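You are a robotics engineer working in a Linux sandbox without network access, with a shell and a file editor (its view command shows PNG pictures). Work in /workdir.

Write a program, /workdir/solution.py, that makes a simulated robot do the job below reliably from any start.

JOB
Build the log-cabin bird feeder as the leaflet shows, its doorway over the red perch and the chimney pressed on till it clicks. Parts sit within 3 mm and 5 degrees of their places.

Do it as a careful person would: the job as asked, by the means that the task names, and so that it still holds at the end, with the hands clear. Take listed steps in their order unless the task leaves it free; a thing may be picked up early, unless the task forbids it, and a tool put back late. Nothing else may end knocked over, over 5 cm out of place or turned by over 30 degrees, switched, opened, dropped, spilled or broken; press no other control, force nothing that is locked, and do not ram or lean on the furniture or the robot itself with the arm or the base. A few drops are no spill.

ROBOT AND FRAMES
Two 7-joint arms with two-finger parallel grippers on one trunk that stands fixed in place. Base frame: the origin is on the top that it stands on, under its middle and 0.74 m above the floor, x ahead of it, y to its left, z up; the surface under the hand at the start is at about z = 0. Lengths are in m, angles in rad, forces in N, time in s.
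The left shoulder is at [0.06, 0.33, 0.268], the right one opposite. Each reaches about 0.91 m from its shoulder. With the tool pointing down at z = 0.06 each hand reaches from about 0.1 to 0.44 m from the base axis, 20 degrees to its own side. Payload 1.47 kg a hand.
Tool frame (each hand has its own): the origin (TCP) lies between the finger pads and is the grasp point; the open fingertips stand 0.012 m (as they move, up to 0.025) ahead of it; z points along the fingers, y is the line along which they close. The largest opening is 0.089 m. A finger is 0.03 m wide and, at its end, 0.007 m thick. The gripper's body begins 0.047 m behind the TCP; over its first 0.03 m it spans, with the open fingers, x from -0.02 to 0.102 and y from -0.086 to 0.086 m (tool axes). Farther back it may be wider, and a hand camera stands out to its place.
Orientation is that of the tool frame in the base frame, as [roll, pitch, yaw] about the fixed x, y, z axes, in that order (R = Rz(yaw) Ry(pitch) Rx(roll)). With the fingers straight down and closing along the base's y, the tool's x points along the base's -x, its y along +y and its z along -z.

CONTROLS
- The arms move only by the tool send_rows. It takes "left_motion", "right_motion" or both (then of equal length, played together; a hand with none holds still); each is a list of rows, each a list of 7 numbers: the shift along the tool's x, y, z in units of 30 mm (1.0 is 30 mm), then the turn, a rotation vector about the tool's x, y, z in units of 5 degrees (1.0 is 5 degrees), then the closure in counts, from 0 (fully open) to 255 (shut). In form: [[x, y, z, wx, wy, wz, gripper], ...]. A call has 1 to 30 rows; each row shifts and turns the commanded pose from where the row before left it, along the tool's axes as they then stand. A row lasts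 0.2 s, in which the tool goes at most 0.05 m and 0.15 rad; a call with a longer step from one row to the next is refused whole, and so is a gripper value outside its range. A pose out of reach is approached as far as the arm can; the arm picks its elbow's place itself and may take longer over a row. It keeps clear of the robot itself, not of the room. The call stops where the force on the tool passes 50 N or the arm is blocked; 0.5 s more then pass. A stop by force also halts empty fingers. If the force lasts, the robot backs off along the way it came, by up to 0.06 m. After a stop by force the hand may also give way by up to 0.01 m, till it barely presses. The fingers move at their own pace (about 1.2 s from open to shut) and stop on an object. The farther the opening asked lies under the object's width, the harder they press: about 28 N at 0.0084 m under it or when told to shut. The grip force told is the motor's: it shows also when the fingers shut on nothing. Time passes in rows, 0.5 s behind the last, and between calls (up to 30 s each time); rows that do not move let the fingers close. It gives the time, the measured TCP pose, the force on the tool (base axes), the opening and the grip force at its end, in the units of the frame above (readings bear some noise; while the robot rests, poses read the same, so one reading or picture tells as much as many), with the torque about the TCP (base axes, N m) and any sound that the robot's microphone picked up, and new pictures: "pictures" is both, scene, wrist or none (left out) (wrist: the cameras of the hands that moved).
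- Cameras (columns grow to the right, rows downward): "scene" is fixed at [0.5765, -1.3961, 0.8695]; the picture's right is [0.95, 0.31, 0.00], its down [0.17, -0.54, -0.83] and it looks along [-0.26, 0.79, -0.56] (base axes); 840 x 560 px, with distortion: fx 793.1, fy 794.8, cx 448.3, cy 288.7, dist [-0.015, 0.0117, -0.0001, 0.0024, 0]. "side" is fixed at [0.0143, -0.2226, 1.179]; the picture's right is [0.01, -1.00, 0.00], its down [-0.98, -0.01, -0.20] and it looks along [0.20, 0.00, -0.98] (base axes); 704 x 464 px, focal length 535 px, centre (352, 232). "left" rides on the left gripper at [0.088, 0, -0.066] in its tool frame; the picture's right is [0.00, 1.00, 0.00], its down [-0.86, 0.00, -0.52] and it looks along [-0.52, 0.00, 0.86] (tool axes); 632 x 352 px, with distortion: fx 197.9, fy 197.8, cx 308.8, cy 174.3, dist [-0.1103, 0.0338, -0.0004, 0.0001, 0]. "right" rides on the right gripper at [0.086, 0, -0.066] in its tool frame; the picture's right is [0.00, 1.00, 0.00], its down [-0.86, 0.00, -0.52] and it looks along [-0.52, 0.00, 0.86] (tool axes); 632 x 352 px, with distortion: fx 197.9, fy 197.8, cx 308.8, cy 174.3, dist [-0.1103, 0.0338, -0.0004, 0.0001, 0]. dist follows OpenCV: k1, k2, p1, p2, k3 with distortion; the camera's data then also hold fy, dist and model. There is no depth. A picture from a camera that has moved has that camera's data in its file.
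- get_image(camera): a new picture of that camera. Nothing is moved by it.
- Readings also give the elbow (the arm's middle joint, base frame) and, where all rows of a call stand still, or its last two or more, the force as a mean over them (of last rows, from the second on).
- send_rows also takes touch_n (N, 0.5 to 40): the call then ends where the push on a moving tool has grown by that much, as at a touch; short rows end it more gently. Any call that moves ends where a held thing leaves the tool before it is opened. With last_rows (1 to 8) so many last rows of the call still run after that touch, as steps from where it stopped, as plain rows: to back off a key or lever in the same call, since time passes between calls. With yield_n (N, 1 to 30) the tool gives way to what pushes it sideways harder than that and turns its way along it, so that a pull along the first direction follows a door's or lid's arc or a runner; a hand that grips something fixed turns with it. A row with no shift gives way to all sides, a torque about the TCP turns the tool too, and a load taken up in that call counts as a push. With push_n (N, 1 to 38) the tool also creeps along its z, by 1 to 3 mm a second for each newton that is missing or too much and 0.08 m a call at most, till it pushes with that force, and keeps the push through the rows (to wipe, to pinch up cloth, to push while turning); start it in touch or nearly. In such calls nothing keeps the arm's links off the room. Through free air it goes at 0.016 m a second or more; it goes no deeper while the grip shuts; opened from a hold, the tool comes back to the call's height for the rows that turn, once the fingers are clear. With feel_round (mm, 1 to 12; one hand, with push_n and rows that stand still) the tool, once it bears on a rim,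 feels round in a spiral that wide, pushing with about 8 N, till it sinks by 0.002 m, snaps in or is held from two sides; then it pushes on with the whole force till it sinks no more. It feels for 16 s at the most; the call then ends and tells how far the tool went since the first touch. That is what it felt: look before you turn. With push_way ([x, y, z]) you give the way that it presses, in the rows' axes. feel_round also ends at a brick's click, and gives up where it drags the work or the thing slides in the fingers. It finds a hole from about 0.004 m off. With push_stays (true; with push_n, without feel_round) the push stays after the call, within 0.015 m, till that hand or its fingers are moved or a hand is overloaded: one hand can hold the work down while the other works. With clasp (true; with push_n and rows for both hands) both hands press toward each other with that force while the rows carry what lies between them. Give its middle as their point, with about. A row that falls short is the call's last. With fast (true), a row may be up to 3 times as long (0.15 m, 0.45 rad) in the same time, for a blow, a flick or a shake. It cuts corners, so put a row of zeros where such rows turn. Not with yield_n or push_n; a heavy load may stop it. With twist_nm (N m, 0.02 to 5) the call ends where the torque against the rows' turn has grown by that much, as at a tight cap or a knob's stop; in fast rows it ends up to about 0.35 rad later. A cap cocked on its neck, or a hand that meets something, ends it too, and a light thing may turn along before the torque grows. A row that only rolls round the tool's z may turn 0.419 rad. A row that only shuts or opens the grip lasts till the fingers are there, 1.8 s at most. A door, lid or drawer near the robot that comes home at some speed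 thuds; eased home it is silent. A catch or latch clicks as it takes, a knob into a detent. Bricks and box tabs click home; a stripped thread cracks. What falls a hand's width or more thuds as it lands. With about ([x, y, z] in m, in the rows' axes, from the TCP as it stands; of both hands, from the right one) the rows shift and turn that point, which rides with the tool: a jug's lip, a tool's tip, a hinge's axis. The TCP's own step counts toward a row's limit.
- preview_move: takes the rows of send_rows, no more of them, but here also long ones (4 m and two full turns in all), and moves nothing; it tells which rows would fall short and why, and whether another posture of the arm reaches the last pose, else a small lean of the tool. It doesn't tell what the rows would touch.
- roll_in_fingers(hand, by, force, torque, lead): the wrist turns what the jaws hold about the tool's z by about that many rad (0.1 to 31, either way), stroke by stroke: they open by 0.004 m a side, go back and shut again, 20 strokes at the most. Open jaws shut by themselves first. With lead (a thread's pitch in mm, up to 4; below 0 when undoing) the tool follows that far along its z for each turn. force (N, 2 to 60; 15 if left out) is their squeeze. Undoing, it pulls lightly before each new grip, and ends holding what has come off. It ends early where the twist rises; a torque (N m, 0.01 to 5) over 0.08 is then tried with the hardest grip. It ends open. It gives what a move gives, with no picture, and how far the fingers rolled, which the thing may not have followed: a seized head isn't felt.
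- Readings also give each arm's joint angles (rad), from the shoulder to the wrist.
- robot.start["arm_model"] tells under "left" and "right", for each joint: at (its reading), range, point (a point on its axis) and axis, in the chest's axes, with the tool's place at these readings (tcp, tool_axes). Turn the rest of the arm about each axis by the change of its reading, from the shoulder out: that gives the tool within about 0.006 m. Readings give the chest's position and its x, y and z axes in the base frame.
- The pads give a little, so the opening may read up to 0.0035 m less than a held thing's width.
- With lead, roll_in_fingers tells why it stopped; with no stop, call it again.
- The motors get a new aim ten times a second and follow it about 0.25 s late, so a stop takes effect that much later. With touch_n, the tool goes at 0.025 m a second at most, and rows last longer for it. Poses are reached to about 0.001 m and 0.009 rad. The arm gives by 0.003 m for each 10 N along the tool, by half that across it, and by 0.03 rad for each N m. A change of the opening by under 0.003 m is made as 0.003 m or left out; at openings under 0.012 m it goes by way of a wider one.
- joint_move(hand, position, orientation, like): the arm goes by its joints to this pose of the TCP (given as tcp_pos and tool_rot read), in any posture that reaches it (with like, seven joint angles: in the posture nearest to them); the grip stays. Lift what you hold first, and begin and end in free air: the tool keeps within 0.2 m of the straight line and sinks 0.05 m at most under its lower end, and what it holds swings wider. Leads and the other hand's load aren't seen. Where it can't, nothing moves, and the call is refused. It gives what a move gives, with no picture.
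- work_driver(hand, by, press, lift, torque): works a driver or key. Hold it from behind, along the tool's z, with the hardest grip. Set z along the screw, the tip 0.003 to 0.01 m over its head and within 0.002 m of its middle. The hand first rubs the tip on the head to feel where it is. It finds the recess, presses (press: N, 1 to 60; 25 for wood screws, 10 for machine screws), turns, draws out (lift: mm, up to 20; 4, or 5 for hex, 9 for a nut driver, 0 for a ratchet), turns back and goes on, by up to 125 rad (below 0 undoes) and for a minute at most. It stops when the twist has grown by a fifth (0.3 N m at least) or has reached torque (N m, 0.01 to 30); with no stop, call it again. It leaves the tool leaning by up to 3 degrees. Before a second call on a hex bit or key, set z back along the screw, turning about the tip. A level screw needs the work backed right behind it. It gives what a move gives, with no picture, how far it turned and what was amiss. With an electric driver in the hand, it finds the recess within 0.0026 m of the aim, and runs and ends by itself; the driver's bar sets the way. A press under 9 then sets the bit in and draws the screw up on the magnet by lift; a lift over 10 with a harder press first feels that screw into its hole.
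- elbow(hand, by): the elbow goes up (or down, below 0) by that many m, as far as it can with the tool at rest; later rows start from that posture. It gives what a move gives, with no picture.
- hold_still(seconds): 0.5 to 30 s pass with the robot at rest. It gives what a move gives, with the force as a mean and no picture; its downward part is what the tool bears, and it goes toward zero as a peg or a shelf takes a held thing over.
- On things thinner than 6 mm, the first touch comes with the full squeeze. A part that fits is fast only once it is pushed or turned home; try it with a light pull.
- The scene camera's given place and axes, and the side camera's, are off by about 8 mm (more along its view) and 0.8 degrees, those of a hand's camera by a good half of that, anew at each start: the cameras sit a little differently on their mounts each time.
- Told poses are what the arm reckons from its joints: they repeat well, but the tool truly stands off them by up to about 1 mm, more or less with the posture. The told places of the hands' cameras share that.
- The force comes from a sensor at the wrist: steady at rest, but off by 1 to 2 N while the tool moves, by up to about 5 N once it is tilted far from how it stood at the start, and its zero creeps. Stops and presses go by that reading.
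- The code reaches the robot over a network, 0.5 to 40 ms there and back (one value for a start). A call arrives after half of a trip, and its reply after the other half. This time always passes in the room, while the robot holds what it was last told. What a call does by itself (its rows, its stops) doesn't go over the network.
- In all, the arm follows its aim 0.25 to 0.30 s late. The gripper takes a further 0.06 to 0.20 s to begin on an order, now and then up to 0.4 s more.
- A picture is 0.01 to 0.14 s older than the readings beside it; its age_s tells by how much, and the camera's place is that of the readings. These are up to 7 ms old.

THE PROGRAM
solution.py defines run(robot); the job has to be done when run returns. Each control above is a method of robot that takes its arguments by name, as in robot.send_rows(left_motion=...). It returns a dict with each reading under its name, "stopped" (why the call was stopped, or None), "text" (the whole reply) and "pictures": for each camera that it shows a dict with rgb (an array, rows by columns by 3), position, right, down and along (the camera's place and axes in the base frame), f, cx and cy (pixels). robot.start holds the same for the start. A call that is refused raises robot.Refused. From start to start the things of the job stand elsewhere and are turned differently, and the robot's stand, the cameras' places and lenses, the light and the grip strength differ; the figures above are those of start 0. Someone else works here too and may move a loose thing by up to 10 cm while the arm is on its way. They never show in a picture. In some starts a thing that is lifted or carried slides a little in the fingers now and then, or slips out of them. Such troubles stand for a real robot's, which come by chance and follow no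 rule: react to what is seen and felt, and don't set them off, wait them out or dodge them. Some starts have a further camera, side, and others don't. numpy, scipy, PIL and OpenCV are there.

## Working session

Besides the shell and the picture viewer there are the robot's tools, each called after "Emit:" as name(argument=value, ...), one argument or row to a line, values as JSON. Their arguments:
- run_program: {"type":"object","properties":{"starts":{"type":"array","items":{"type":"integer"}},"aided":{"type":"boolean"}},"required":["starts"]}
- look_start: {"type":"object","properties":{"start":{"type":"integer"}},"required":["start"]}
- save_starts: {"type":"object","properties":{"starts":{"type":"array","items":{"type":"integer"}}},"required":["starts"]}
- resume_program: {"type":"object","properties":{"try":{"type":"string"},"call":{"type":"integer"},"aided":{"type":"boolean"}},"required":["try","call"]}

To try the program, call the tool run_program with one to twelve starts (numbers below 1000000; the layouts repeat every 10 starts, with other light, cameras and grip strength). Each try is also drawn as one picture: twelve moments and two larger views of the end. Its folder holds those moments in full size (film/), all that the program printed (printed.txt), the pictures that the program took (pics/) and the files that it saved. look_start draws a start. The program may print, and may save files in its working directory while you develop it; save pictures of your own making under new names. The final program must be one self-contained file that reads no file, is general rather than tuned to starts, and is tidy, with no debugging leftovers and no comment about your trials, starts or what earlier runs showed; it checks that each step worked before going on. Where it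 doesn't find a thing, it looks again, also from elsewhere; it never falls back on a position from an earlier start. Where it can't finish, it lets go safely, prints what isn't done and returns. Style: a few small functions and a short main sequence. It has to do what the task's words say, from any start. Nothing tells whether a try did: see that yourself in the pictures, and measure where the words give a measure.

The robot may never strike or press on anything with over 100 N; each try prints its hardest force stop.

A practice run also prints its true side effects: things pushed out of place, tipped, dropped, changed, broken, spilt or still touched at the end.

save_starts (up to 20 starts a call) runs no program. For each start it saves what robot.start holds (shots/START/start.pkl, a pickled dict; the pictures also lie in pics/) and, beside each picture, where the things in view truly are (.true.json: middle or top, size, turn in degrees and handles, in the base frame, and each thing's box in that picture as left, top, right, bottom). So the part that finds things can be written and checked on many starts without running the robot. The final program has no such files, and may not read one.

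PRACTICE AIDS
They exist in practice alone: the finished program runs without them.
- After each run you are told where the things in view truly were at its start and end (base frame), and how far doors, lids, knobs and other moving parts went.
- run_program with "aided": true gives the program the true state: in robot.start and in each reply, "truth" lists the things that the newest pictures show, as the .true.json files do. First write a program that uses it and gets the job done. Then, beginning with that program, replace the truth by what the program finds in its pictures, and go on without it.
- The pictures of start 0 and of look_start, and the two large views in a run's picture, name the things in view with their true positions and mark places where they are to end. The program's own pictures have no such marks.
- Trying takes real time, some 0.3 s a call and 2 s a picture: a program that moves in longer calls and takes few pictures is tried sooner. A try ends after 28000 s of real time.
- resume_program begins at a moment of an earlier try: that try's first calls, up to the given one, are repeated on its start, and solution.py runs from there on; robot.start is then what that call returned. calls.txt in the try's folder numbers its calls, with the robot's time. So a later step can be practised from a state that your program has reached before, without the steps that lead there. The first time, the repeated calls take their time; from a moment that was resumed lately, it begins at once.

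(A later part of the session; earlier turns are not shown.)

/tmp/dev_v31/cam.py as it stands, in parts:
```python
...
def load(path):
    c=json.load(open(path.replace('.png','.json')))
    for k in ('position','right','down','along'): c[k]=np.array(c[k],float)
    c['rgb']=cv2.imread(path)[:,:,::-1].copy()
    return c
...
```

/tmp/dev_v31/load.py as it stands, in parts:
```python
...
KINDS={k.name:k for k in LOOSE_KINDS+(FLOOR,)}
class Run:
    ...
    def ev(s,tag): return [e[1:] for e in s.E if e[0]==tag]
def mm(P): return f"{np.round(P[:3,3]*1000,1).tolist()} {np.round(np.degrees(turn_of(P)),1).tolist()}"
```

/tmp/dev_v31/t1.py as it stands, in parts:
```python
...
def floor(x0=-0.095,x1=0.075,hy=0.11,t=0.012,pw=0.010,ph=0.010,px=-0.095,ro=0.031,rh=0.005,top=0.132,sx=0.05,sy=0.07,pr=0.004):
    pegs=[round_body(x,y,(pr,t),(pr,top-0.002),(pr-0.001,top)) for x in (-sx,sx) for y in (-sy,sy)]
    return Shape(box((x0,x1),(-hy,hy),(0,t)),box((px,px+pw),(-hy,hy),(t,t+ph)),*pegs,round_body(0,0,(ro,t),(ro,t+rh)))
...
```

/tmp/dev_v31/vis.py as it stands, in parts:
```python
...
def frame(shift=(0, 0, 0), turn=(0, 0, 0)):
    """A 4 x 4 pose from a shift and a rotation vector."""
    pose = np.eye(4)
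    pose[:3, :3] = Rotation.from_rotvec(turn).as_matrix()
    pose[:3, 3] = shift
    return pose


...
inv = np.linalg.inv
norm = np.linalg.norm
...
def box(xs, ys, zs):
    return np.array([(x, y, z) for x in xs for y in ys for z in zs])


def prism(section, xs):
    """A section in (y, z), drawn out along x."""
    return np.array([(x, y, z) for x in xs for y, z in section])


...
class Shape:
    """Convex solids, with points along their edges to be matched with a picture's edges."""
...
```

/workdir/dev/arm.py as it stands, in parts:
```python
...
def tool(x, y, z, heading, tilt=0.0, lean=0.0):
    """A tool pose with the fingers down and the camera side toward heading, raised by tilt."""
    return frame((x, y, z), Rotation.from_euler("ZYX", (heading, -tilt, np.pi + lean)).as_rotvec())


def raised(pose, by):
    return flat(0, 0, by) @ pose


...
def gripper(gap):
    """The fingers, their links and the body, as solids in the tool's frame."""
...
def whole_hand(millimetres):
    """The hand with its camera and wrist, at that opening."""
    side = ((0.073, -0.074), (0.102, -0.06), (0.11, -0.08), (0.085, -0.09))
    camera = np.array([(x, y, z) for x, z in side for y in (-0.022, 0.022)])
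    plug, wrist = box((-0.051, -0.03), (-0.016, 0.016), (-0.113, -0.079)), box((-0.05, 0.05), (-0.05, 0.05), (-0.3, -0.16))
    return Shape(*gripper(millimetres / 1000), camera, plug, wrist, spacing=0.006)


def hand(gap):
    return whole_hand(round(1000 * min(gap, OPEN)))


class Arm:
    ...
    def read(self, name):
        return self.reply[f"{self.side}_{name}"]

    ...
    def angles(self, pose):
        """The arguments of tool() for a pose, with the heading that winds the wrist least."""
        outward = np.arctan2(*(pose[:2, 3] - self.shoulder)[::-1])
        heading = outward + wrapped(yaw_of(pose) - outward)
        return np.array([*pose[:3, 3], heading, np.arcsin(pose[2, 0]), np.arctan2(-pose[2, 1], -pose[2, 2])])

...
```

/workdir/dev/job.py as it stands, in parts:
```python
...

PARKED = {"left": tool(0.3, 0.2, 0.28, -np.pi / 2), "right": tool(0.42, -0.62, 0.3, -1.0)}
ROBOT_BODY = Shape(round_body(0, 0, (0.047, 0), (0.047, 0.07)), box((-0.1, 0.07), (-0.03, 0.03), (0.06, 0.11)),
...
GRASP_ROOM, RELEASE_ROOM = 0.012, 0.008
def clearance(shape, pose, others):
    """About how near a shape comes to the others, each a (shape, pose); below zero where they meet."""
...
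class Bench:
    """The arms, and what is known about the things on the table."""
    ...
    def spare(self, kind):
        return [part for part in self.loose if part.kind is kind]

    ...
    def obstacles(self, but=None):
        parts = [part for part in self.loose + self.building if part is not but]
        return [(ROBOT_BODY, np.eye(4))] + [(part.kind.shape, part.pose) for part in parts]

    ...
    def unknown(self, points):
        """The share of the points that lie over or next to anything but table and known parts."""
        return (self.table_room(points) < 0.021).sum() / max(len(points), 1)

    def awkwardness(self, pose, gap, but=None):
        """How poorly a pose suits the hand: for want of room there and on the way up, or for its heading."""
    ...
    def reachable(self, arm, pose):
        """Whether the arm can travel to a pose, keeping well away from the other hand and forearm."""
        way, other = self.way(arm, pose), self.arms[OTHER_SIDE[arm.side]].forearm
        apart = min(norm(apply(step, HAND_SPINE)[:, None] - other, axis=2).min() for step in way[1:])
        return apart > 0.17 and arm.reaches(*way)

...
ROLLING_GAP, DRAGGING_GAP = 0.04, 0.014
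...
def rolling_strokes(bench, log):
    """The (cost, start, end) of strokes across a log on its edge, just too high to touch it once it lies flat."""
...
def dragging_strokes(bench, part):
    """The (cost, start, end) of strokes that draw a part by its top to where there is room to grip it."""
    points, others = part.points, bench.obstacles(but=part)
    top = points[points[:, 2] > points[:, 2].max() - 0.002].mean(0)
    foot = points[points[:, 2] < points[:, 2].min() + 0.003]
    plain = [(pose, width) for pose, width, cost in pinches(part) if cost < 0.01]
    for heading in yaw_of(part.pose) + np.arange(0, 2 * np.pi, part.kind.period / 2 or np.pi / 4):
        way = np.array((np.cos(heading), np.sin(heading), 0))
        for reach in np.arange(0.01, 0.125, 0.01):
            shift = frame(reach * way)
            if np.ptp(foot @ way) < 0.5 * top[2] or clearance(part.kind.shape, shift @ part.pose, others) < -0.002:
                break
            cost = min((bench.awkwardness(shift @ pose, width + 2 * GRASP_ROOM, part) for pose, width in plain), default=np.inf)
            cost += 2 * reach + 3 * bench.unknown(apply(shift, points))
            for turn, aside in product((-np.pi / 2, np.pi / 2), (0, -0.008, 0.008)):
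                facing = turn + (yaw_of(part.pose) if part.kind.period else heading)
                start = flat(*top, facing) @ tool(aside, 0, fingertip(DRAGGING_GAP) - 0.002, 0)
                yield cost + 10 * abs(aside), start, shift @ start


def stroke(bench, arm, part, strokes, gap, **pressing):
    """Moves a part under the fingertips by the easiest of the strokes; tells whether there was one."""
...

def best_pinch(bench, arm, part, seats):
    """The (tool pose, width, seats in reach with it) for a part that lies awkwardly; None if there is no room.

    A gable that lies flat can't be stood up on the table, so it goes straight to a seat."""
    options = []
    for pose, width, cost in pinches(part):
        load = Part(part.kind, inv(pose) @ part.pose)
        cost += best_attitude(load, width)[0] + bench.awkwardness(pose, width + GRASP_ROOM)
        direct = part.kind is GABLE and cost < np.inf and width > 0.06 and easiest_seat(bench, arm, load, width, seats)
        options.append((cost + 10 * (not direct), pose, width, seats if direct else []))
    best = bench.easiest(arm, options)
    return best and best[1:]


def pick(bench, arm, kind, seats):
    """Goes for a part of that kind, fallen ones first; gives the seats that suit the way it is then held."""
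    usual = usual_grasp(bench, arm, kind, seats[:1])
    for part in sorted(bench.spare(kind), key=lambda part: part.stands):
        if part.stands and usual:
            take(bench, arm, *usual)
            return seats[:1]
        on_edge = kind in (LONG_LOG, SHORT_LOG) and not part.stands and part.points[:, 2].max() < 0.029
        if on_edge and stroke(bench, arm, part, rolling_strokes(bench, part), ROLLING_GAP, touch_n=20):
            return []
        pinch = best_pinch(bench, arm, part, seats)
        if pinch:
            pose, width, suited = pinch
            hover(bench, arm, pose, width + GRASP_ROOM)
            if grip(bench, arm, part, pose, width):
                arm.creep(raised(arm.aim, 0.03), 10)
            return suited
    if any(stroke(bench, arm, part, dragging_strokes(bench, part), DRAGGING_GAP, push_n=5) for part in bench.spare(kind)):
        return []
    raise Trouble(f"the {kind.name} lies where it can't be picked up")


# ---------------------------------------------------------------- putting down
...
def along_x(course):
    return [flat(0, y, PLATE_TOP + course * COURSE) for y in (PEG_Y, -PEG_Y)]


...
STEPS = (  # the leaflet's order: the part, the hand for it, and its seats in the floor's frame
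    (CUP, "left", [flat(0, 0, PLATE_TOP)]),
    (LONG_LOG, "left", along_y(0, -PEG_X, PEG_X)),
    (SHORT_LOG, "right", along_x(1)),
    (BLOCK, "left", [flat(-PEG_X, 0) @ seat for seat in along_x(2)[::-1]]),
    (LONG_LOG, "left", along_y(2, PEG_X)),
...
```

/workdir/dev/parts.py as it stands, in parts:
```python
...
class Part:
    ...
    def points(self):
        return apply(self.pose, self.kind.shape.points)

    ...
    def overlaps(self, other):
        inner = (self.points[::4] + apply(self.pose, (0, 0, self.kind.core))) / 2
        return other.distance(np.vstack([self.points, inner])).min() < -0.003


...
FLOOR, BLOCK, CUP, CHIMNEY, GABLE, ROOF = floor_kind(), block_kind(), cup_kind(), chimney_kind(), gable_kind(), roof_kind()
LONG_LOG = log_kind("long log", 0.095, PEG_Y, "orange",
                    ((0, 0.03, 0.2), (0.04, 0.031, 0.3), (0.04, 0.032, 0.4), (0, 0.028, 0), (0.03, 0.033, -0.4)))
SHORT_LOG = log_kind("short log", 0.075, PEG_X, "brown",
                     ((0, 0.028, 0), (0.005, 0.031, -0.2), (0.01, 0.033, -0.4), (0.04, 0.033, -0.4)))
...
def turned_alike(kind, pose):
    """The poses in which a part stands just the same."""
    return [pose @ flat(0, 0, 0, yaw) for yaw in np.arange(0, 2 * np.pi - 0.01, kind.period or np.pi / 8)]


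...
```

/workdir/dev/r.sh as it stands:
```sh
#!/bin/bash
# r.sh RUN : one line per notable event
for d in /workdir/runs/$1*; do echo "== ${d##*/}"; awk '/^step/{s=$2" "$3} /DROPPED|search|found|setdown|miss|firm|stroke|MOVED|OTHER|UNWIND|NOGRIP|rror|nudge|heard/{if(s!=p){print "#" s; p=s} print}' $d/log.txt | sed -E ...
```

```bash
cd /workdir && W=70 dev/r.sh 034 | cut -c1-1500
```

```text
== 034_start40

door block; NOGRIP ; search 4; found door block [308,237,0] [0,0,70] 0.0000 [0.9408 287];
gable [0,; 522.1 r n2 SABOTAGE ['heard: thud']; DROPPED ; search 4; found gable [377,-660,0] [0,0,178] 0.0000 [0.9337 603];
chimney [0,; 663.7 l n0 UNWIND; 703.1 l n10 {'push_n': 22} ['heard: snap'];
== 034_start41

gable [0,; 471.1 r n18 SABOTAGE ['heard: thud']; DROPPED ; search 4; found gable [302,-93,7] [0,-126,-126] 1.5701 [0.9198 474]; 539.7 r n8 SABOTAGE ['heard: thud']; DROPPED ; search 2; found gable [279,-149,24] [3,139,109] 1.8072 [0.9878 245]; DROPPED ; search 4; found gable [302,-225,114] [0,0,178] 0.0039 [0.9071 323]; setdown gable [439,-220,0] [-0,0,88] [ 0.44 -0.22 0.064 -1.588 -0. -0; search 4; found gable [439,-220,0] [0,0,89] 0.0000 [0.8426 610]; stroke gable(280,-150,25,176) [ 0.284 -0.139 0.057 -1.632 0. -0. ] [ ; search 4; found gable [279,-150,23] [3,138,110] 1.7899 [0.9709 344]; search 4; found gable [279,-149,23] [4,138,111] 1.7857 [0.9371 318]; stroke gable(280,-150,23,177) [ 0.277 -0.139 0.056 -1.63 0. -0. ] [ 0; search 4; found gable [279,-150,23] [3,138,109] 1.8023 [0.9582 335]; search 4; stroke gable(280,-150,24,177) [ 0.3 -0.141 0.057 -1.629 0. -0. ] [ 0.; search 4; found gable [279,-150,23] [3,138,111] 1.7858 [0.9602 352]; search 4; found gable [279,-149,22] [4,138,112] 1.7772 [0.9060 319]; OTHER ARM ;
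== 034_start42

short log; DROPPED ; search 4; found short log [188,-488,0] [0,0,91] 0.0000 [0.8074 649]; nudge;
long log; NOGRIP ; search 4; found long log [204,16,0] [0,0,0] 0.0000 [0.8843 726];
gable [0,; DROPPED ; search 4; search 4; found gable [328,-271,124] [-89,0,-0] 1.5694 [0.8614 433]; search 4; DROPPED ; search 4; found gable [324,-250,124] [-90,-2,1] 1.5707 [0.8810 521]; DROPPED ; 803.2 r n30 ['heard: thud']; search 4; found gable [286,-25,9] [90,12,11] 1.5946 [0.9648 512]; setdown gable [288,-27,25] [87,21,2] [ 0.3 -0.06 0.036 0.269 -0.2 -0.; search 2; found gable [287,-24,8] [89,11,11] 1.5608 [0.8669 278]; setdown gable [287,-27,13] [88,13,9] [ 0.3 -0.06 0.026 0.258 -0.3 -0.; search 2; search 2; search 4; search 4; search 4; search 4; search 3; 1217.9 r n0 UNWIND; search 4; search 4; search 4; search 4; search 4; search 4; search 2; search 2; OTHER ARM ; search 4; search 4; search 4; found gable [287,-27,8] [89,11,11] 1.5664 [0.9937 474]; search 4; found gable [287,-26,8] [-15,119,-119] 1.5703 [0.9326 564]; setdown gable [286,-28,44] [44,-112,120] [ 0.3 -0.06 0.054 0.257 -0.5; search 4; found gable [280,-26,8] [-13,120,-121] 1.5608 [0.9291 564]; setdown gable [276,-25,31] [4,114,-111] [ 0.28 -0.06 0.042 0.218 0.3 ; search 4; found gable [278,-22,8] [89,10,10] 1.5684 [0.9273 564]; setdown gable [268,-27,44] [84,32,-12] [ 0.28 -0.06 0.054 0.23 -0.5 -; search 4; found gable [261,-24,8] [89,8,8] 1.5632 [0.9184 564]; setdown gable [254,-25,10] [89,8,8] [ 0.26 -0.06 0.02 0.185 -0. -0. ]; search 4; found gable [253,-25,8] [89,8,8] 1.5737 [0.9468 564]; setdown gable [252,-26,24] [88,17,-0] [ 0.26 -0.06 0.035 0.182 -0.2 -; search 4; found gable [250,-25,8] [-10,12
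== 034_start44

gable [0,; DROPPED ; search 4; found gable [261,-411,26] [103,-17,0] 1.8325 [0.8937 508]; search 4; found gable [262,-411,25] [102,-17,1] 1.8129 [0.9081 544]; DROPPED ; search 4; found gable [243,-406,19] [98,-9,0] 1.7249 [0.9574 540]; DROPPED ; search 4; found gable [221,-393,8] [88,-12,-12] 1.5596 [0.9573 586]; NOGRIP ; search 4; found gable [221,-393,8] [-17,-119,117] 1.5889 [0.9721 537]; NOGRIP ; search 4; found gable [221,-393,8] [-17,-119,118] 1.5839 [0.9814 537]; setdown gable [207,-558,13] [-50,-90,87] [ 0.18 -0.58 0.027 -1.068 -0; search 4; found gable [209,-559,8] [-52,-90,90] 1.5674 [0.9076 552];
chimney [0,; 1008.9 l n5 {'touch_n': 4} stopped in row 5 (left hand): TOUCH' ['hea;
== 034_start45

long log; nudge; nudge;
gable [0,; DROPPED ; search 4; found gable [308,-226,115] [-0,0,0] 0.0030 [0.8652 319]; setdown gable [298,-99,0] [0,0,-0] [ 0.3 -0.1 0.065 -0.001 -0.05 -0. ; DROPPED ; search 2; found gable [299,-99,0] [0,0,0] 0.0000 [0.9658 263]; DROPPED ; search 4; search 4; search 2; search 2; found gable [323,6,8] [74,60,60] 1.5794 [0.9180 244]; search 2; found gable [323,6,8] [-63,77,-78] 1.5652 [0.9281 278];
roof [0,; DROPPED ; search 4; found roof [415,-516,0] [0,0,90] 0.0000 [0.8525 1471];
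chimney [0,; 948.0 l n10 {'push_n': 22} ['heard: snap'];
```

```bash
cd /workdir && grep -n "setdown\|^step\|DROPPED\|found" runs/034_start42/log.txt | sed -n 18,40p | cut -c1-110; cat dev/lg.sh
```

```text
508:step gable [0.0, 70.0, 116.0] [0.0, 0.0, 0.0]
524: DROPPED 
559: found gable [328.3, -271.3, 124.7] [-89.9, 0.1, -0.1] 1.5694 [0.8614 433]
577:step gable [0.0, 70.0, 116.0] [0.0, 0.0, 0.0]
590: DROPPED 
608: found gable [324.0, -250.6, 124.7] [-90.0, -2.0, 1.9] 1.5707 [0.8810 521]
609:step gable [0.0, 70.0, 116.0] [0.0, 0.0, 0.0]
622: DROPPED 
643: found gable [286.0, -25.2, 9.0] [90.7, 12.5, 11.8] 1.5946 [0.9648 512]
647:step gable [0.0, 70.0, 116.0] [0.0, 0.0, 0.0]
663: setdown gable [288.3, -27.2, 25.1] [87.1, 21.3, 2.7] [ 0.3   -0.06   0.036  0.269 -0.2   -0.   ]
678: found gable [287.0, -24.2, 8.5] [89.0, 11.1, 11.9] 1.5608 [0.8669 278]
679:step gable [0.0, 70.0, 116.0] [0.0, 0.0, 0.0]
692: setdown gable [287.9, -27.3, 13.5] [88.9, 13.8, 9.4] [ 0.3   -0.06   0.026  0.258 -0.3   -0.   ]
790:step gable [0.0, 70.0, 116.0] [0.0, 0.0, 0.0]
995: found gable [287.3, -27.1, 8.4] [89.3, 11.3, 11.8] 1.5664 [0.9937 474]
1012: found gable [287.6, -26.6, 8.0] [-15.6, 119.5, -119.6] 1.5703 [0.9326 564]
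1013:step gable [0.0, -70.0, 116.0] [0.0, 0.0, 0.0]
1026: setdown gable [286.9, -28.0, 44.1] [44.3, -112.0, 120.4] [ 0.3   -0.06   0.054  0.257 -0.5   -0.   ]
1047: found gable [280.1, -26.2, 8.3] [-13.4, 120.0, -121.3] 1.5608 [0.9291 564]
1048:step gable [0.0, -70.0, 116.0] [0.0, 0.0, 0.0]
1061: setdown gable [276.0, -25.5, 31.0] [4.4, 114.0, -111.1] [ 0.28  -0.06   0.042  0.218  0.3    0.   ]
1082: found gable [278.5, -22.8, 8.1] [89.4, 10.3, 10.1] 1.5684 [0.9273 564]
#!/bin/bash
# lg.sh run first-step [last-step] : compact log
awk -v a=$2 -v b=${3:-99} '/^step/{n++} n>=a && n<=b' /workdir/runs/$1*/log.txt | grep -v '^  [0-9].* off [^T]*$' | grep -v "^  [0-9.]* [lr] n1  p.* gap [0-9.]* 0\.[0-9]  $" | sed -E 's/ T\[[^]]*\]//; s/stopped in //; s/\((left|right) hand\): //; s/\.0([],])/\1/g; s/, /,/g; s/\[-?0,-?0,-?0\]//g' | awk '/look#/{printf "%s", $1; next} {print}' | cut -c1-${W:-200}
```

```bash
cd /workdir && sed -n '643,665p;679,693p;790,815p;1013,1027p' runs/034_start42/log.txt | sed -E 's/ T\[[^]]*\]//; s/, /,/g' | cut -c1-190
```

```text
 found gable [286.0,-25.2,9.0] [90.7,12.5,11.8] 1.5946 [0.9648 512]
  851.9 r n30  p[0.2872,-0.1003,0.2499,-0.386,0.002,-0.0016] F[-0.1,0.0,0.4] gap 0.078 0.1  
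  854.5 r n10  p[0.2962,-0.0741,0.2497,-1.367,0.004,-0.0004] F[-0.4,0.2,0.5] gap 0.078 0.0   off [-0.0,-0.1,0.3] [-0.0,0.2,-0.0]
  look#137 right
step gable [0.0,70.0,116.0] [0.0,0.0,0.0]
  preview [0.306,-0.344,0.151,-0.24,-0.006,1.594] l short: row 8,9,10,11,12,13,14,15 (row 8: joint 2,4 at its end (1 is at the shoulder); short by 0.012 m and 0.087 rad; another posture of t
  preview [0.305,-0.349,0.151,-0.24,-0.006,1.594] l short: row 8,9,10,11,12,13,14,15 (row 8: joint 2,4 at its end (1 is at the shoulder); short by 0.013 m and 0.087 rad; another posture of t
  preview [0.302,-0.349,0.151,-0.49,-0.011,1.592] l short: row 7,8,9,10,11,12,13,14 (row 7: joint 2,4 at its end (1 is at the shoulder); short by 0.006 m and 0.035 rad; another posture of th
  861.2 r n18  p[0.2945,-0.0591,0.18,0.269,-0.003,0.0016] F[-0.3,0.1,0.2] gap 0.078 0.0   off [-0.8,-0.2,-0.3] [0.1,-0.2,0.1]
  862.1 r n1  p[0.2945,-0.0591,0.18,0.269,-0.003,0.0016] F[-0.2,0.1,0.2] gap 0.0819 0.0  
 grip gable(286,-25,9,15) [ 0.295 -0.059  0.02   0.27  -0.    -0.   ] 0.0697
  863.1 r n2  p[0.2954,-0.059,0.12,0.269,-0.005,0.0016] F[-0.2,0.0,0.2] gap 0.0819 0.1   off [0.1,-0.0,0.5] [0.1,-0.3,0.1]
  867.6 r n20 {'touch_n': 4} p[0.2953,-0.059,0.0202,0.269,0.004,0.0036] F[-0.2,0.1,0.6] gap 0.0819 0.0   off [-0.0,-0.0,0.3] [0.2,0.2,0.1]
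  869.5 r n1  p[0.2954,-0.0588,0.0204,0.269,0.004,0.0036] F[-0.4,-0.3,1.3] gap 0.07 27.7  
  look#138 right
  871.5 r n7 {'touch_n': 10} p[0.2952,-0.059,0.0507,0.269,0.004,0.0036] F[-0.4,0.3,-0.3] gap 0.07 27.5   off [-0.1,-0.1,-0.3] [0.1,0.1,0.0]
  873.2 r n6  p[0.2957,-0.0594,0.1757,0.269,0.005,0.0036] F[-0.2,0.2,-0.2] gap 0.07 27.6   off [0.3,0.5,0.2] [0.1,0.1,0.0]
  look#139 right
 hold gable [-0.1,0.0,-0.1] [0.0,0.0,-0.4] [0.9167 108] [286.2,-26.0,164.8] [89.2,12.2,11.8]
  874.1 r n1  p[0.2955,-0.0591,0.1758,0.269,0.004,0.0036] F[-0.4,0.2,-0.3] gap 0.07 27.9   off [0.1,-0.0,0.4] [0.0,0.0,0.0]
 setdown gable [288.3,-27.2,25.1] [87.1,21.3,2.7] [ 0.3   -0.06   0.036  0.269 -0.2   -0.   ]
  875.9 r n6  p[0.3001,-0.0596,0.0958,0.267,-0.202,-0.0056] F[-0.5,0.1,-0.2] gap 0.07 27.0   off [0.2,-0.4,-0.0] [-0.3,-0.1,0.1]
  879.3 r n13 {'touch_n': 3} p[0.3005,-0.0601,0.0354,0.267,-0.201,-0.0056] F[-0.3,0.3,-0.2] gap 0.07 27.4 stopped in row 13 (right hand): TOUCH' 
step gable [0.0,70.0,116.0] [0.0,0.0,0.0]
  908.6 r n6  p[0.2972,-0.058,0.1827,0.258,-0.251,0.0016] F[-0.1,0.6,0.5] gap 0.078 0.1   off [-0.0,0.4,0.2] [0.1,-0.1,-0.1]
  909.9 r n1  p[0.2973,-0.058,0.1827,0.258,-0.251,0.0016] F[0.0,0.5,0.5] gap 0.0819 0.1  
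 grip gable(287,-24,9,15) [ 0.297 -0.058  0.021  0.256 -0.25  -0.   ] 0.0699
  910.8 r n2  p[0.2973,-0.058,0.1208,0.258,-0.253,0.0016] F[-0.2,0.4,0.4] gap 0.0819 0.0   off [0.2,0.4,0.6] [0.1,-0.2,-0.1]
  915.4 r n20 {'touch_n': 4} p[0.2974,-0.0577,0.0223,0.258,-0.251,0.0004] F[-0.1,0.2,0.8] gap 0.0819 0.0   off [-0.0,0.2,-0.8] [-0.0,-0.1,-0.1]
  917.1 r n1  p[0.2975,-0.0577,0.0225,0.258,-0.251,0.0004] F[0.0,0.1,1.3] gap 0.07 27.4  
  look#142 right
  919.0 r n7 {'touch_n': 10} p[0.2962,-0.0578,0.0529,0.258,-0.251,0.0004] F[-0.4,0.3,-0.2] gap 0.07 27.4   off [-1.3,-0.1,-0.8] [-0.0,-0.0,-0.1]
  920.8 r n6  p[0.2962,-0.058,0.1798,0.258,-0.251,0.0004] F[-0.2,0.5,-0.6] gap 0.07 27.4   off [-1.0,0.1,-1.0] [-0.0,-0.0,-0.0]
  look#143 right
 hold gable [-0.3,0.5,-0.4] [0.0,0.0,-0.2] [0.9626 107] [284.7,-25.1,166.8] [89.3,11.6,11.6]
  921.6 r n1  p[0.2963,-0.058,0.1794,0.258,-0.251,0.0004] F[-0.2,0.4,-0.6] gap 0.07 28.1   off [-0.4,0.1,-0.2] [-0.0,-0.0,-0.0]
 setdown gable [287.9,-27.3,13.5] [88.9,13.8,9.4] [ 0.3   -0.06   0.026  0.258 -0.3   -0.   ]
  923.1 r n5  p[0.3004,-0.0598,0.0858,0.257,-0.3,0.0006] F[-0.2,0.9,0.4] gap 0.07 27.5   off [0.6,-0.1,0.4] [0.0,0.0,0.0]
step gable [0.0,70.0,116.0] [0.0,0.0,0.0]
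 grasp gable(395,-732,0,21) [ 0.395 -0.732  0.066  0.368  0.    -0.   ]
  1161.7 r n12  p[0.3945,-0.7315,0.1791,0.361,-0.002,-0.0004] F[-0.4,0.7,0.4] gap 0.078 0.1   off [-0.2,-0.1,0.6] [-0.0,-0.1,0.4]
  1163.2 r n1  p[0.3944,-0.7314,0.1793,0.361,-0.002,0.0016] F[-0.4,0.7,0.6] gap 0.0325 0.0  
  look#169 right
  seen [gable(395,-732,0,21)] n=3
 grip gable(395,-732,0,21) [ 0.395 -0.732  0.066  0.366  0.    -0.   ] 0.0200
  1164.9 r n2  p[0.3949,-0.7317,0.1364,0.361,-0.002,0.0016] F[-0.2,0.7,0.5] gap 0.0325 0.0   off [-0.1,-0.2,-0.4] [0.1,-0.1,0.3]
  1168.5 r n15 {'touch_n': 4} p[0.395,-0.7318,0.0655,0.37,-0.002,0.0016] F[-0.7,0.6,0.7] gap 0.0325 0.1   off [-0.0,-0.0,0.5] [0.1,-0.1,-0.2]
  1169.8 r n1  p[0.3949,-0.7318,0.0655,0.37,-0.002,0.0016] F[-0.9,0.8,0.7] gap 0.0201 27.4  
  look#170 right
 near gable [-0.0001 -0.0001] [0.9600 50] [395.0,-731.9,0.0] [0.0,0.0,20.9]
  1171.8 r n7  p[0.3948,-0.7321,0.2208,0.368,0.0,-0.0016] F[-0.2,0.9,0.0] gap 0.0201 28.2   off [-0.3,0.2,-0.2] [-0.1,0.0,-0.0]
  look#171 right
 hold gable [0.1,-0.1,-0.2] [-0.0,0.3,-0.1] [0.9615 52] [395.2,-732.3,155.1] [-0.2,0.2,21.0]
  1176.9 r n18  p[0.3056,-0.1566,0.2206,0.012,0.005,0.0004] F[-0.4,0.7,-0.2] gap 0.0201 28.3   off [-0.1,-0.4,0.2] [-0.1,0.1,-0.1]
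  look#172 right
 hold gable [-1.1,-0.3,0.1] [0.0,-0.0,0.0] [0.6000 50] [305.1,-157.1,155.0] [-0.0,-0.1,0.6]
 SLID [0.7,-0.1,-5.1] [-0.0,-0.5,0.1] 0.9844
  1178.3 r n4  p[0.3071,-0.2276,0.2206,0.012,0.005,-0.0016] F[-0.2,0.5,-0.1] gap 0.0201 27.7   off [0.6,0.6,0.0] [-0.2,0.1,-0.1]
  look#173 right
 hold gable [-0.1,0.3,-0.1] [0.0,0.0,0.1] [0.9231 65] [308.3,-227.8,149.7] [-0.2,-0.6,0.8]
  1179.5 r n3  p[0.3064,-0.1918,0.2207,0.011,0.007,0.0036] F[-0.2,0.7,-0.2] gap 0.0201 28.2   off [0.3,-0.2,0.0] [0.1,0.2,-0.0]
  look#174 right
 hold gable [0.3,-0.3,-0.0] [0.0,-0.0,-0.0] [0.9038 52] [308.1,-192.0,149.8] [0.1,-0.7,0.7]
 floor [-0.2,0.2,0.0] [0.0,0.0,-0.3] [0.6675 0]
step gable [0.0,-70.0,116.0] [0.0,0.0,0.0]
  1663.8 l n12  p[0.2967,-0.0604,0.2301,0.256,0.007,-0.0016] F[-0.3,-0.2,0.3] gap 0.0325 0.1   off [0.2,0.1,0.4] [-0.1,0.4,0.0]
  1665.6 l n1  p[0.2968,-0.0606,0.23,0.256,0.007,-0.0026] F[-0.1,0.0,0.1] gap 0.0825 0.0  
 grip gable(288,-27,8,-165) [ 0.296 -0.06   0.021  0.257 -0.    -0.   ] 0.0698
  1666.9 l n3  p[0.2968,-0.0597,0.1201,0.258,0.002,0.0036] F[0.1,-0.5,0.5] gap 0.0825 0.0   off [0.5,-0.5,0.4] [0.2,0.1,-0.1]
  1671.4 l n20 {'touch_n': 4} p[0.2966,-0.0603,0.0205,0.258,0.003,0.0016] F[-0.1,-0.5,0.5] gap 0.0825 0.1   off [0.2,0.0,0.0] [0.1,0.2,-0.1]
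  1673.3 l n1  p[0.2963,-0.06,0.0207,0.257,-0.004,0.0006] F[-0.2,-0.2,1.5] gap 0.07 27.1  
  look#227 left
  1675.3 l n7 {'touch_n': 10} p[0.2964,-0.0606,0.0506,0.257,-0.004,0.0006] F[-0.1,-0.3,-0.2] gap 0.07 26.6   off [-0.2,0.2,-0.1] [-0.0,-0.3,0.0]
  1677.4 l n8  p[0.2966,-0.0601,0.2265,0.257,-0.006,0.0006] F[0.1,-0.6,-0.4] gap 0.07 27.3   off [0.2,-0.3,0.3] [-0.0,-0.3,0.0]
  look#228 left
 hold gable [-0.2,0.0,-0.1] [0.0,0.1,0.0] [0.9528 106] [288.7,-26.7,215.4] [-15.4,119.2,-119.9]
  1678.2 l n1  p[0.2967,-0.0601,0.2261,0.257,-0.006,0.0006] F[0.0,-0.5,-0.4] gap 0.07 26.4   off [0.2,-0.1,0.6] [-0.0,-0.2,0.0]
 setdown gable [286.9,-28.0,44.1] [44.3,-112.0,120.4] [ 0.3   -0.06   0.054  0.257 -0.5   -0.   ]
  1681.0 l n11  p[0.3006,-0.0598,0.1135,0.26,-0.499,-0.0036] F[-0.2,0.4,0.0] gap 0.07 27.3   off [0.9,-0.0,0.3] [-0.3,0.1,-0.1]
```

```bash
cd /workdir/dev && cat load.py | head -40; cat jt.py | head -30; grep -n "gable" ../runs/034_start44/log.txt | grep "grip\|hold" | tail -8 | cut -c1-150; grep -n "seated" ../runs/034_start44/log.txt | tail -4
```

```text
from dbg import *
from job import *
import pickle,glob,json
KINDS={k.name:k for k in LOOSE_KINDS+(FLOOR,)}
class Run:
    def __init__(s,name):
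        s.d=glob.glob(f'/workdir/runs/{name}*')[0]; s.E=pickle.load(open(s.d+'/events.pkl','rb'))
        s.looks=[e[1] for e in s.E if e[0]=='look']
        s.files=[f for f in sorted(glob.glob(s.d+'/pics/*.png'),key=lambda f:int(f.split('/')[-1].split('_')[0])) if '/000_' not in f]
        s.files=s.files[-len(s.looks):]
        s.mount={e[1]:e[2] for e in s.E if e[0]=='mount'}; s.floor={e[1]:e[3] for e in s.E if e[0]=='mount'}
    def pic(s,n):
        p=json.load(open(s.files[n][:-3]+'json')); p['rgb']=cv2.imread(s.files[n])[:,:,::-1]; return p
    def view(s,n,parts=True):
        L=s.looks[n]
        b=[(hiding_hand(round(L['gap']*1000)),L['pose'],0.003)]+([(KINDS[k].shape,P,0.002) for k,P in L['parts']] if parts else [])
        return View(s.pic(n),s.mount.get(L['side'],np.eye(4)),b)
    def ev(s,tag): return [e[1:] for e in s.E if e[0]==tag]
def mm(P): return f"{np.round(P[:3,3]*1000,1).tolist()} {np.round(np.degrees(turn_of(P)),1).tolist()}"
import sys,re
from load import *
r=Run(sys.argv[1]); lo,hi=float(sys.argv[2]),float(sys.argv[3]); side=sys.argv[4] if len(sys.argv)>4 else 'left'
for t,keys in r.ev('text'):
    T=float(re.search(r'time: ([\d.]+)',t).group(1))
    if lo<=T<=hi:
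        g=lambda k:re.search(side+'_'+k+r': (.*)',t).group(1)
        print(T,g('tcp_pos'),g('tool_rot'),g('joint angles'),g('elbow'),(re.search('stopped.*',t) or [''])[0][:90] if 'stopped: None' not in t else '')
650: hold gable [0.3, 0.0, -0.3] [-0.0, -0.1, -0.3] [0.9358 109] [302.5, -329.4, 168.5] [-0.1, 0.2, 179.0]
653: hold gable [-0.1, -0.1, -0.2] [0.0, 0.1, 0.1] [0.9266 109] [302.1, -330.3, 239.1] [0.0, 0.2, 179.0]
656: hold gable [-0.1, -0.1, 0.1] [-0.0, 0.0, -0.1] [0.9541 109] [302.4, -330.2, 204.0] [0.0, 0.2, 178.9]
672: grip gable(468,-724,0,156) [ 0.468 -0.724  0.066 -0.416  0.    -0.   ] 0.0200
680: hold gable [-0.1, -0.5, -0.0] [0.0, 0.0, -0.0] [0.7937 63] [467.2, -723.8, 206.0] [-0.0, 0.4, -23.8]
684: hold gable [0.0, 0.1, -0.2] [0.0, -0.1, 0.1] [0.9524 63] [305.0, -154.2, 205.0] [0.1, 0.1, -0.6]
687: hold gable [0.4, -0.2, 0.1] [0.0, -0.1, -0.0] [0.9365 63] [305.6, -225.5, 205.2] [0.0, -0.0, -0.6]
690: hold gable [-0.2, 0.2, -0.1] [0.0, 0.0, 0.0] [1.0000 50] [305.7, -189.6, 205.7] [0.0, -0.5, -0.3]
660: seated [-0.6, -0.8, 0.3] [0.0, 0.2, 0.3]
694: seated [-0.0, -0.3, -0.5] [0.1, 0.0, 0.0]
726: seated [-0.3, -0.2, -0.7] [-0.0, 0.1, 0.2]
760: seated [0.2, 0.3, 0.5] [-0.1, 0.1, 0.2]
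```

```bash
cd /workdir/dev && cat > f1.py <<'EOF'
from load import *
import re,sys
class Fake:
    Refused=ValueError
    def __init__(s,text):
        s.start={}
        for l in text.splitlines():
            m=re.match(r'((?:left|right)_[a-z_ ]+): (.*)',l)
            if m:
                try: s.start[m.group(1)]=json.loads(m.group(2))
                except Exception: pass
    def preview_move(s,**k): return {'text':'ok'}
def bench_at(r,look):
    """bench as of a look number"""
    text=None; n=-1; known=None; clear=None
    for e in r.E:
        if e[0]=='text': text=e[1]
        if e[0]=='search': known,clear=e[5],e[6]
        if e[0]=='look':
            n+=1
            if n==look: break
    b=Bench(Fake(text)); b.clear=clear
    parts=[Part(KINDS[k],P) for k,P in known]; b.floor=parts[0].pose
    for p in parts[1:]:
        loc=inv(b.floor)@p.pose
        seat=next((s for k,_,ss in STEPS for s in ss if k is p.kind and np.allclose(s,loc,atol=1e-6)),None)
        if seat is None: b.loose.append(p)
        else: b.seated.append(Part(p.kind,seat))
    return b
if __name__=='__main__':
    r=Run('034_start42'); b=bench_at(r,139); arm=b.arms['right']
    h=[e for e in r.ev('hold') if e[0]==139][0]; P=h[1][-1]
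    arm.load=Part(GABLE,inv(arm.pose)@P); arm.width=0.07
    print(mm(arm.load.pose))
    for seat in along_x(5):
        for t in turned_alike(GABLE,seat):
            pose=b.floor@t@inv(arm.load.pose)
            print(arm.angles(pose).round(3), b.awkwardness(pose,0.078), [round(clearance(hand(.078),pose,[o]),4) for o in b.obstacles()], b.reachable(arm,pose))
EOF
python3 f1.py
```

```text
[-0.3, -34.7, 11.0] [-90.4, -0.5, -0.4]
[ 0.307 -0.181  0.151  0.015 -0.001 -1.565] 0.2492304318635381 [0.1, 0.1, 0.1, 0.1, np.float64(0.0294), np.float64(0.0469), np.float64(0.0395), np.float64(0.0399), np.float64(0.0415), 0.1, 0.1, np.float64(0.0228), np.float64(0.0219), np.float64(0.0027), 0.1, np.float64(0.0219), np.float64(0.0214)] False
[ 0.306 -0.203  0.151  3.157 -0.001 -1.565] 0.3647847011059747 [np.float64(0.0611), 0.1, np.float64(0.0227), 0.1, np.float64(0.0118), np.float64(0.0045), np.float64(0.0223), np.float64(0.0217), np.float64(0.0415), np.float64(0.0451), np.float64(0.0252), np.float64(0.0227), np.float64(0.0214), np.float64(0.0027), np.float64(0.0055), np.float64(0.0057), np.float64(0.0037)] False
[ 0.307 -0.321  0.151  0.015 -0.001 -1.565] 0.2492304318635381 [0.1, 0.1, np.float64(0.0636), 0.1, np.float64(0.0118), np.float64(0.0045), np.float64(0.0217), np.float64(0.0223), np.float64(0.0451), np.float64(0.0415), np.float64(0.0228), np.float64(0.0252), np.float64(0.022), np.float64(0.0055), np.float64(0.0027), np.float64(0.0037), np.float64(0.0057)] False
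[ 0.307 -0.343  0.151 -3.126 -0.001 -1.565] 0.3647847011059747 [np.float64(0.0974), np.float64(0.0666), np.float64(0.0186), 0.1, np.float64(0.0294), np.float64(0.0469), np.float64(0.0399), np.float64(0.0395), 0.1, np.float64(0.0415), np.float64(0.0227), 0.1, np.float64(0.0219), 0.1, np.float64(0.0027), np.float64(0.0214), np.float64(0.0219)] False
```

View /workdir/start0/pics/000_scene.png

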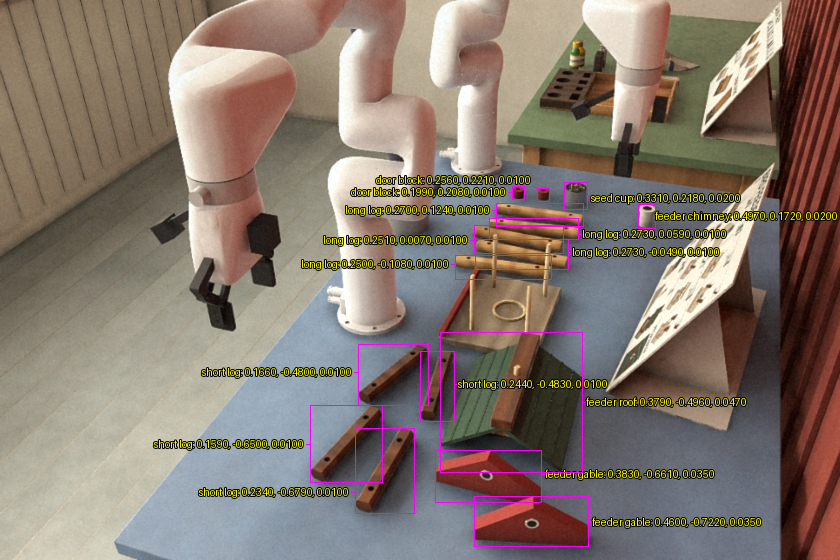

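```bash
cd /workdir && python3 -c "
import cv2,glob,numpy as np,pickle
ims=[pickle.load(open(f'shots/{s}/start.pkl','rb'))['pictures']['scene']['rgb'][:260,360:,::-1] for s in range(12)]
ims=[cv2.resize(np.ascontiguousarray(i),(300,162),interpolation=cv2.INTER_AREA) for i in ims]
cv2.imwrite('dev/v/a.png',np.vstack([np.hstack(ims[k:k+4]) for k in (0,4,8)]))"
```

```text
(no output)
```

View /workdir/dev/v/a.png

```text
The path /workdir/dev/v/a.png does not exist. Please provide a valid path.
```

```bash
cd /workdir && ls -d v dev/v 2>&1; python3 -c "
import cv2,glob,numpy as np,pickle
ims=[pickle.load(open(f'shots/{s}/start.pkl','rb'))['pictures']['scene']['rgb'][:260,360:,::-1] for s in range(12)]
ims=[cv2.resize(np.ascontiguousarray(i),(300,162),interpolation=cv2.INTER_AREA) for i in ims]
print(cv2.imwrite('v/a.png',np.vstack([np.hstack(ims[k:k+4]) for k in (0,4,8)])))"
```

```text
ls: cannot access 'dev/v': No such file or directory
v
True
```

View /workdir/v/a.png

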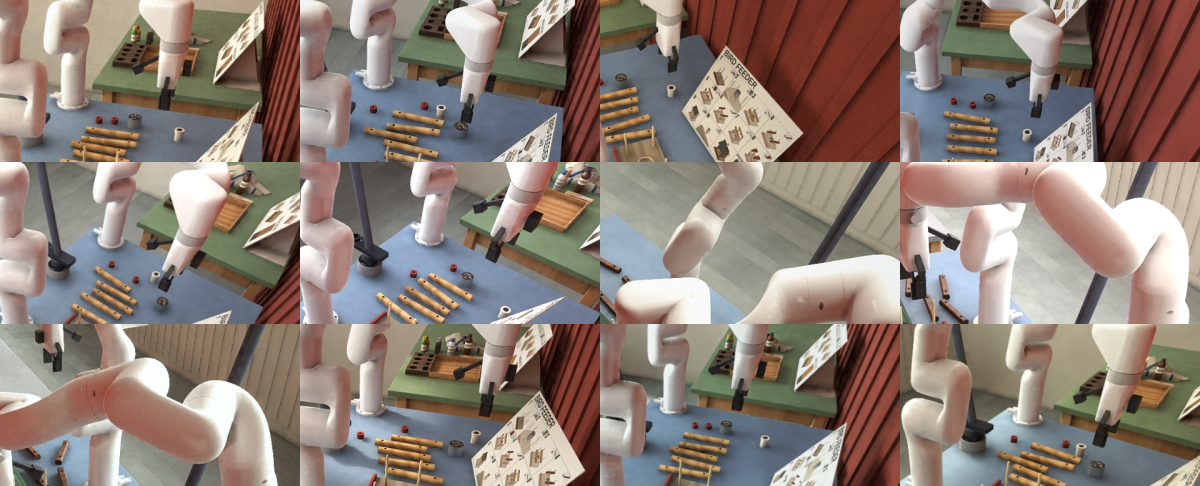

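```bash
cd /workdir && grep -A7 "^ stroke" runs/034_start41/log.txt | sed -E 's/ T\[[^]]*\]//; s/, /,/g; s/ off .*//' | cut -c1-170 | head -24
```

```text
 stroke gable(280,-150,25,176) [ 0.284 -0.139  0.057 -1.632  0.    -0.   ] [ 0.184 -0.133  0.057 -1.632  0.    -0.   ]
  746.6 r n18  p[0.2847,-0.1396,0.2302,-1.632,0.002,0.0016] F[1.1,-0.8,0.8] gap 0.0281 0.1  
  747.8 r n1  p[0.2846,-0.1396,0.2302,-1.632,0.002,0.0016] F[1.0,-0.6,0.8] gap 0.014 0.2  
  749.1 r n4  p[0.2832,-0.1399,0.0866,-1.632,0.003,0.0004] F[1.2,-0.5,0.6] gap 0.014 0.0  
  750.9 r n6 {'touch_n': 15} p[0.2848,-0.1397,0.0697,-1.639,0.01,0.0056] F[0.1,-0.7,3.6] gap 0.014 0.0 stopped in row 6 (right hand): TOUCH' 
  753.5 r n10  p[0.1981,-0.1817,0.2499,-1.295,0.0,-0.0016] F[1.2,-0.6,0.8] gap 0.014 0.1  
  look#132 right
  757.4 r n16  p[0.2337,-0.1228,0.2499,0.21,-0.007,0.0006] F[1.1,-0.8,0.7] gap 0.014 0.0  
--
 stroke gable(280,-150,23,177) [ 0.277 -0.139  0.056 -1.63   0.    -0.   ] [ 0.177 -0.133  0.056 -1.63   0.    -0.   ]
  853.7 r n30  p[0.2622,-0.1398,0.2362,-0.204,0.002,0.0004] F[0.4,-0.4,0.9] gap 0.014 0.1  
  857.1 r n14  p[0.2764,-0.1391,0.2289,-1.634,-0.002,0.0016] F[0.8,-0.4,0.6] gap 0.014 0.1  
  857.9 r n1  p[0.2764,-0.1391,0.2289,-1.632,-0.002,0.0016] F[1.1,-0.5,0.8] gap 0.014 0.2  
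  859.4 r n4  p[0.2762,-0.1398,0.0849,-1.632,-0.0,0.0006] F[1.0,-0.6,0.8] gap 0.014 0.1  
  861.1 r n6 {'touch_n': 15} p[0.2775,-0.1382,0.068,-1.632,0.002,0.0004] F[2.2,0.4,2.0] gap 0.014 0.0 stopped in row 6 (right hand): TOUCH' 
  863.8 r n10  p[0.1915,-0.1814,0.2499,-1.264,-0.004,0.0016] F[0.8,-0.7,0.4] gap 0.014 0.1  
  look#140 right
--
 stroke gable(280,-150,24,177) [ 0.3   -0.141  0.057 -1.629  0.    -0.   ] [ 0.19  -0.134  0.057 -1.629  0.    -0.   ]
  957.3 r n30  p[0.2784,-0.1414,0.236,-0.196,-0.0,-0.0036] F[1.0,-0.7,0.9] gap 0.014 0.1  
  960.7 r n14  p[0.2999,-0.1404,0.2288,-1.625,0.0,0.0036] F[1.1,-0.7,0.6] gap 0.014 0.0  
  961.4 r n1  p[0.2997,-0.1405,0.2287,-1.625,0.0,0.0036] F[1.0,-0.7,0.6] gap 0.014 0.1  
  962.8 r n4  p[0.2995,-0.1412,0.0854,-1.632,0.0,-0.0016] F[1.2,-0.8,1.0] gap 0.014 0.0  
  964.3 r n6 {'touch_n': 15} p[0.2999,-0.1412,0.0785,-1.634,0.003,0.0086] F[-0.3,-1.9,4.3] gap 0.014 0.1 stopped in row 5 (right hand): TOUCH' 
```

```bash
cd /workdir/dev && cat ed.py && cp -r /workdir/dev /tmp/dev_v34 && python3 - <<'EOF'
import re
def sub(f,a,b):
    s=open(f).read(); assert s.count(a)==1,(s.count(a),a); open(f,'w').write(s.replace(a,b))
sub('job.py','PARKED = {"left": tool(0.3, 0.2, 0.28, -np.pi / 2),','PARKED = {"left": tool(0.38, 0.42, 0.3, -0.6),')
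sub('arm.py','''    side = ((0.073, -0.074), (0.102, -0.06), (0.11, -0.08), (0.085, -0.09))
    camera = np.array([(x, y, z) for x, z in side for y in (-0.022, 0.022)])
    plug, wrist = box((-0.051, -0.03), (-0.016, 0.016), (-0.113, -0.079)), box((-0.05, 0.05), (-0.05, 0.05), (-0.3, -0.16))
    return Shape(*gripper(millimetres / 1000), camera, plug, wrist, spacing=0.006)
''','''    camera = prism(((0.073, -0.074), (0.102, -0.06), (0.11, -0.08), (0.085, -0.09)), (-0.022, 0.022))[:, (1, 0, 2)]
    bracket = prism(((0.03, -0.12), (0.085, -0.09), (0.095, -0.1), (0.03, -0.13)), (-0.012, 0.012))[:, (1, 0, 2)]
    plug = box((-0.051, -0.03), (-0.016, 0.016), (-0.113, -0.079))
    wrist = box((-0.05, 0.05), (-0.05, 0.05), (-0.3, -0.16))
    return Shape(*gripper(millimetres / 1000), camera, bracket, plug, wrist, spacing=0.006)
''')
sub('job.py','''        for reach in np.arange(0.01, 0.125, 0.01):
            shift = frame(reach * way)
            if np.ptp(foot @ way) < 0.5 * top[2] or clearance(part.kind.shape, shift @ part.pose, others) < -0.002:
                break
''','''        would_tip = part.stands and np.ptp(foot @ way) < 0.5 * top[2]
        for reach in np.arange(0.01, 0.125, 0.01):
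            shift = frame(reach * way)
            if would_tip or clearance(part.kind.shape, shift @ part.pose, others) < -0.002:
                break
''')
sub('job.py','''        on_edge = kind in (LONG_LOG, SHORT_LOG) and not part.stands and part.points[:, 2].max() < 0.029
        if on_edge and stroke(bench, arm, part, rolling_strokes(bench, part), ROLLING_GAP, touch_n=20):
            return []
''','''        if roll(bench, arm, part):
            return []
''')
sub('job.py','''            return suited
    if any(stroke(bench, arm, part, dragging_strokes(bench, part), DRAGGING_GAP, push_n=5) for part in bench.spare(kind)):
        return []
''','''            return suited
        if norm(part.place - bench.floor[:2, 3]) < 0.18 and drag(bench, arm, part):
            return []
    if any(drag(bench, arm, part) for part in bench.spare(kind)):
        return []
''')
sub('job.py','''def best_pinch(''','''def roll(bench, arm, part):
    """Rolls a log that lies on its edge onto its face; tells whether it tried."""
    on_edge = part.kind in (LONG_LOG, SHORT_LOG) and not part.stands and part.points[:, 2].max() < 0.029
    return on_edge and stroke(bench, arm, part, rolling_strokes(bench, part), ROLLING_GAP, touch_n=20)


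def drag(bench, arm, part):
    """Draws a part out of a tight place; tells whether it tried."""
    return stroke(bench, arm, part, dragging_strokes(bench, part), DRAGGING_GAP, push_n=5)


def best_pinch(''')
sub('job.py','''        if bench.unknown(part.points) == 0 and clearance(load.kind.shape, part.pose, bench.obstacles()) > 0.04 \\
                and bench.awkwardness(raised(goal, 0.001), arm.width + RELEASE_ROOM) < 0.3 and bench.reachable(arm, goal):
''','''        again = [tool(*part.place, 0.1, heading + turn) for turn in (0, np.pi)]
        if (bench.unknown(part.points) == 0 and clearance(load.kind.shape, part.pose, bench.obstacles()) > 0.04
                and bench.awkwardness(raised(goal, 0.001), arm.width + RELEASE_ROOM) < 0.3
                and all(bench.reachable(arm, pose) for pose in (goal, *again))):
''')
EOF
cat > f2.py <<'EOF'
from f1 import *
r=Run('034_start41')
for look in (118,131):
    b=bench_at(r,look); arm=b.arms['right']
    P=[e for e in r.ev('found') if e[0]<=look and e[1][2]>1][-1][1][1]
    part=Part(GABLE,P); b.loose=[p for p in b.loose if not p.overlaps(part)]+[part]
    print(mm(P),len(b.seated),[p.kind.name for p in b.loose])
    S=[(c+sum(b.awkwardness(p,DRAGGING_GAP,part) for p in e),*e) for c,*e in dragging_strokes(b,part) if c<np.inf]
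    S=sorted([s for s in S if s[0]<np.inf],key=lambda s:s[0]); print(len(S))
    for s in S[:3]: print(round(s[0],2),arm.angles(s[1]).round(3),arm.angles(s[2]).round(3),b.reachable(arm,s[1]))
EOF
grep -n "look#\|found\|^step" ../runs/034_start41/log.txt | grep -B1 "found\|step" | tail -42 | head -24| cut -c1-80 | tr '\n' ';'; python3 f2.py
```

```text
def sub(f,a,b,cnt=1):
    s=open(f).read(); assert s.count(a)>=1,(f,a); s=s.replace(a,b,cnt); open(f,'w').write(s)
def cut(f,a,z,b):
    s=open(f).read(); i=s.index(a); j=s.index(z,i); open(f,'w').write(s[:i]+b+s[j:])
441:  look#98 left;445:step gable [0.0, 70.0, 116.0] [0.0, 0.0, 0.0];--;470:  look#105 right;479: found gable [302.2, -93.2, 7.7] [0.6, -126.4, -126.5] 1.5701 [0.9198 474];480:step gable [0.0, 70.0, 116.0] [0.0, 0.0, 0.0];--;499:  look#109 right;506: found gable [279.7, -149.7, 24.6] [3.9, 139.4, 109.8] 1.8072 [0.9878 245];507:step gable [0.0, 70.0, 116.0] [0.0, 0.0, 0.0];--;538:  look#118 right;547: found gable [302.1, -225.5, 114.8] [0.2, 0.3, 178.8] 0.0039 [0.9071 323];548:step gable [0.0, 70.0, 116.0] [0.0, 0.0, 0.0];--;573:  look#124 right;582: found gable [439.4, -220.9, 0.0] [0.0, 0.0, 89.0] 0.0000 [0.8426 610];583:step gable [0.0, 70.0, 116.0] [0.0, 0.0, 0.0];--;614:  look#131 right;617:step gable [0.0, -70.0, 116.0] [0.0, 0.0, 0.0];--;630:  look#135 right;638: found gable [279.6, -150.1, 23.0] [3.3, 138.2, 110.7] 1.7899 [0.9709 344];[279.7, -149.7, 24.6] [3.9, 139.4, 109.8] 12 ['gable', 'chimney', 'roof', 'gable']
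26
0.85 [ 0.284 -0.139  0.057 -1.632  0.    -0.   ] [ 0.289 -0.05   0.057 -1.632  0.    -0.   ] True
0.86 [ 0.284 -0.139  0.057  1.509  0.    -0.   ] [ 0.288 -0.08   0.057  1.509  0.    -0.   ] True
0.87 [ 0.284 -0.139  0.057 -1.632  0.    -0.   ] [ 0.184 -0.133  0.057 -1.632  0.    -0.   ] True
[279.7, -149.7, 24.6] [3.9, 139.4, 109.8] 12 ['roof', 'chimney', 'gable']
26
0.89 [ 0.284 -0.139  0.057 -1.632  0.    -0.   ] [ 0.289 -0.05   0.057 -1.632  0.    -0.   ] True
0.89 [ 0.284 -0.139  0.057  1.509  0.    -0.   ] [ 0.288 -0.08   0.057  1.509  0.    -0.   ] True
0.91 [ 0.284 -0.139  0.057 -1.632  0.    -0.   ] [ 0.184 -0.133  0.057 -1.632  0.    -0.   ] True
```

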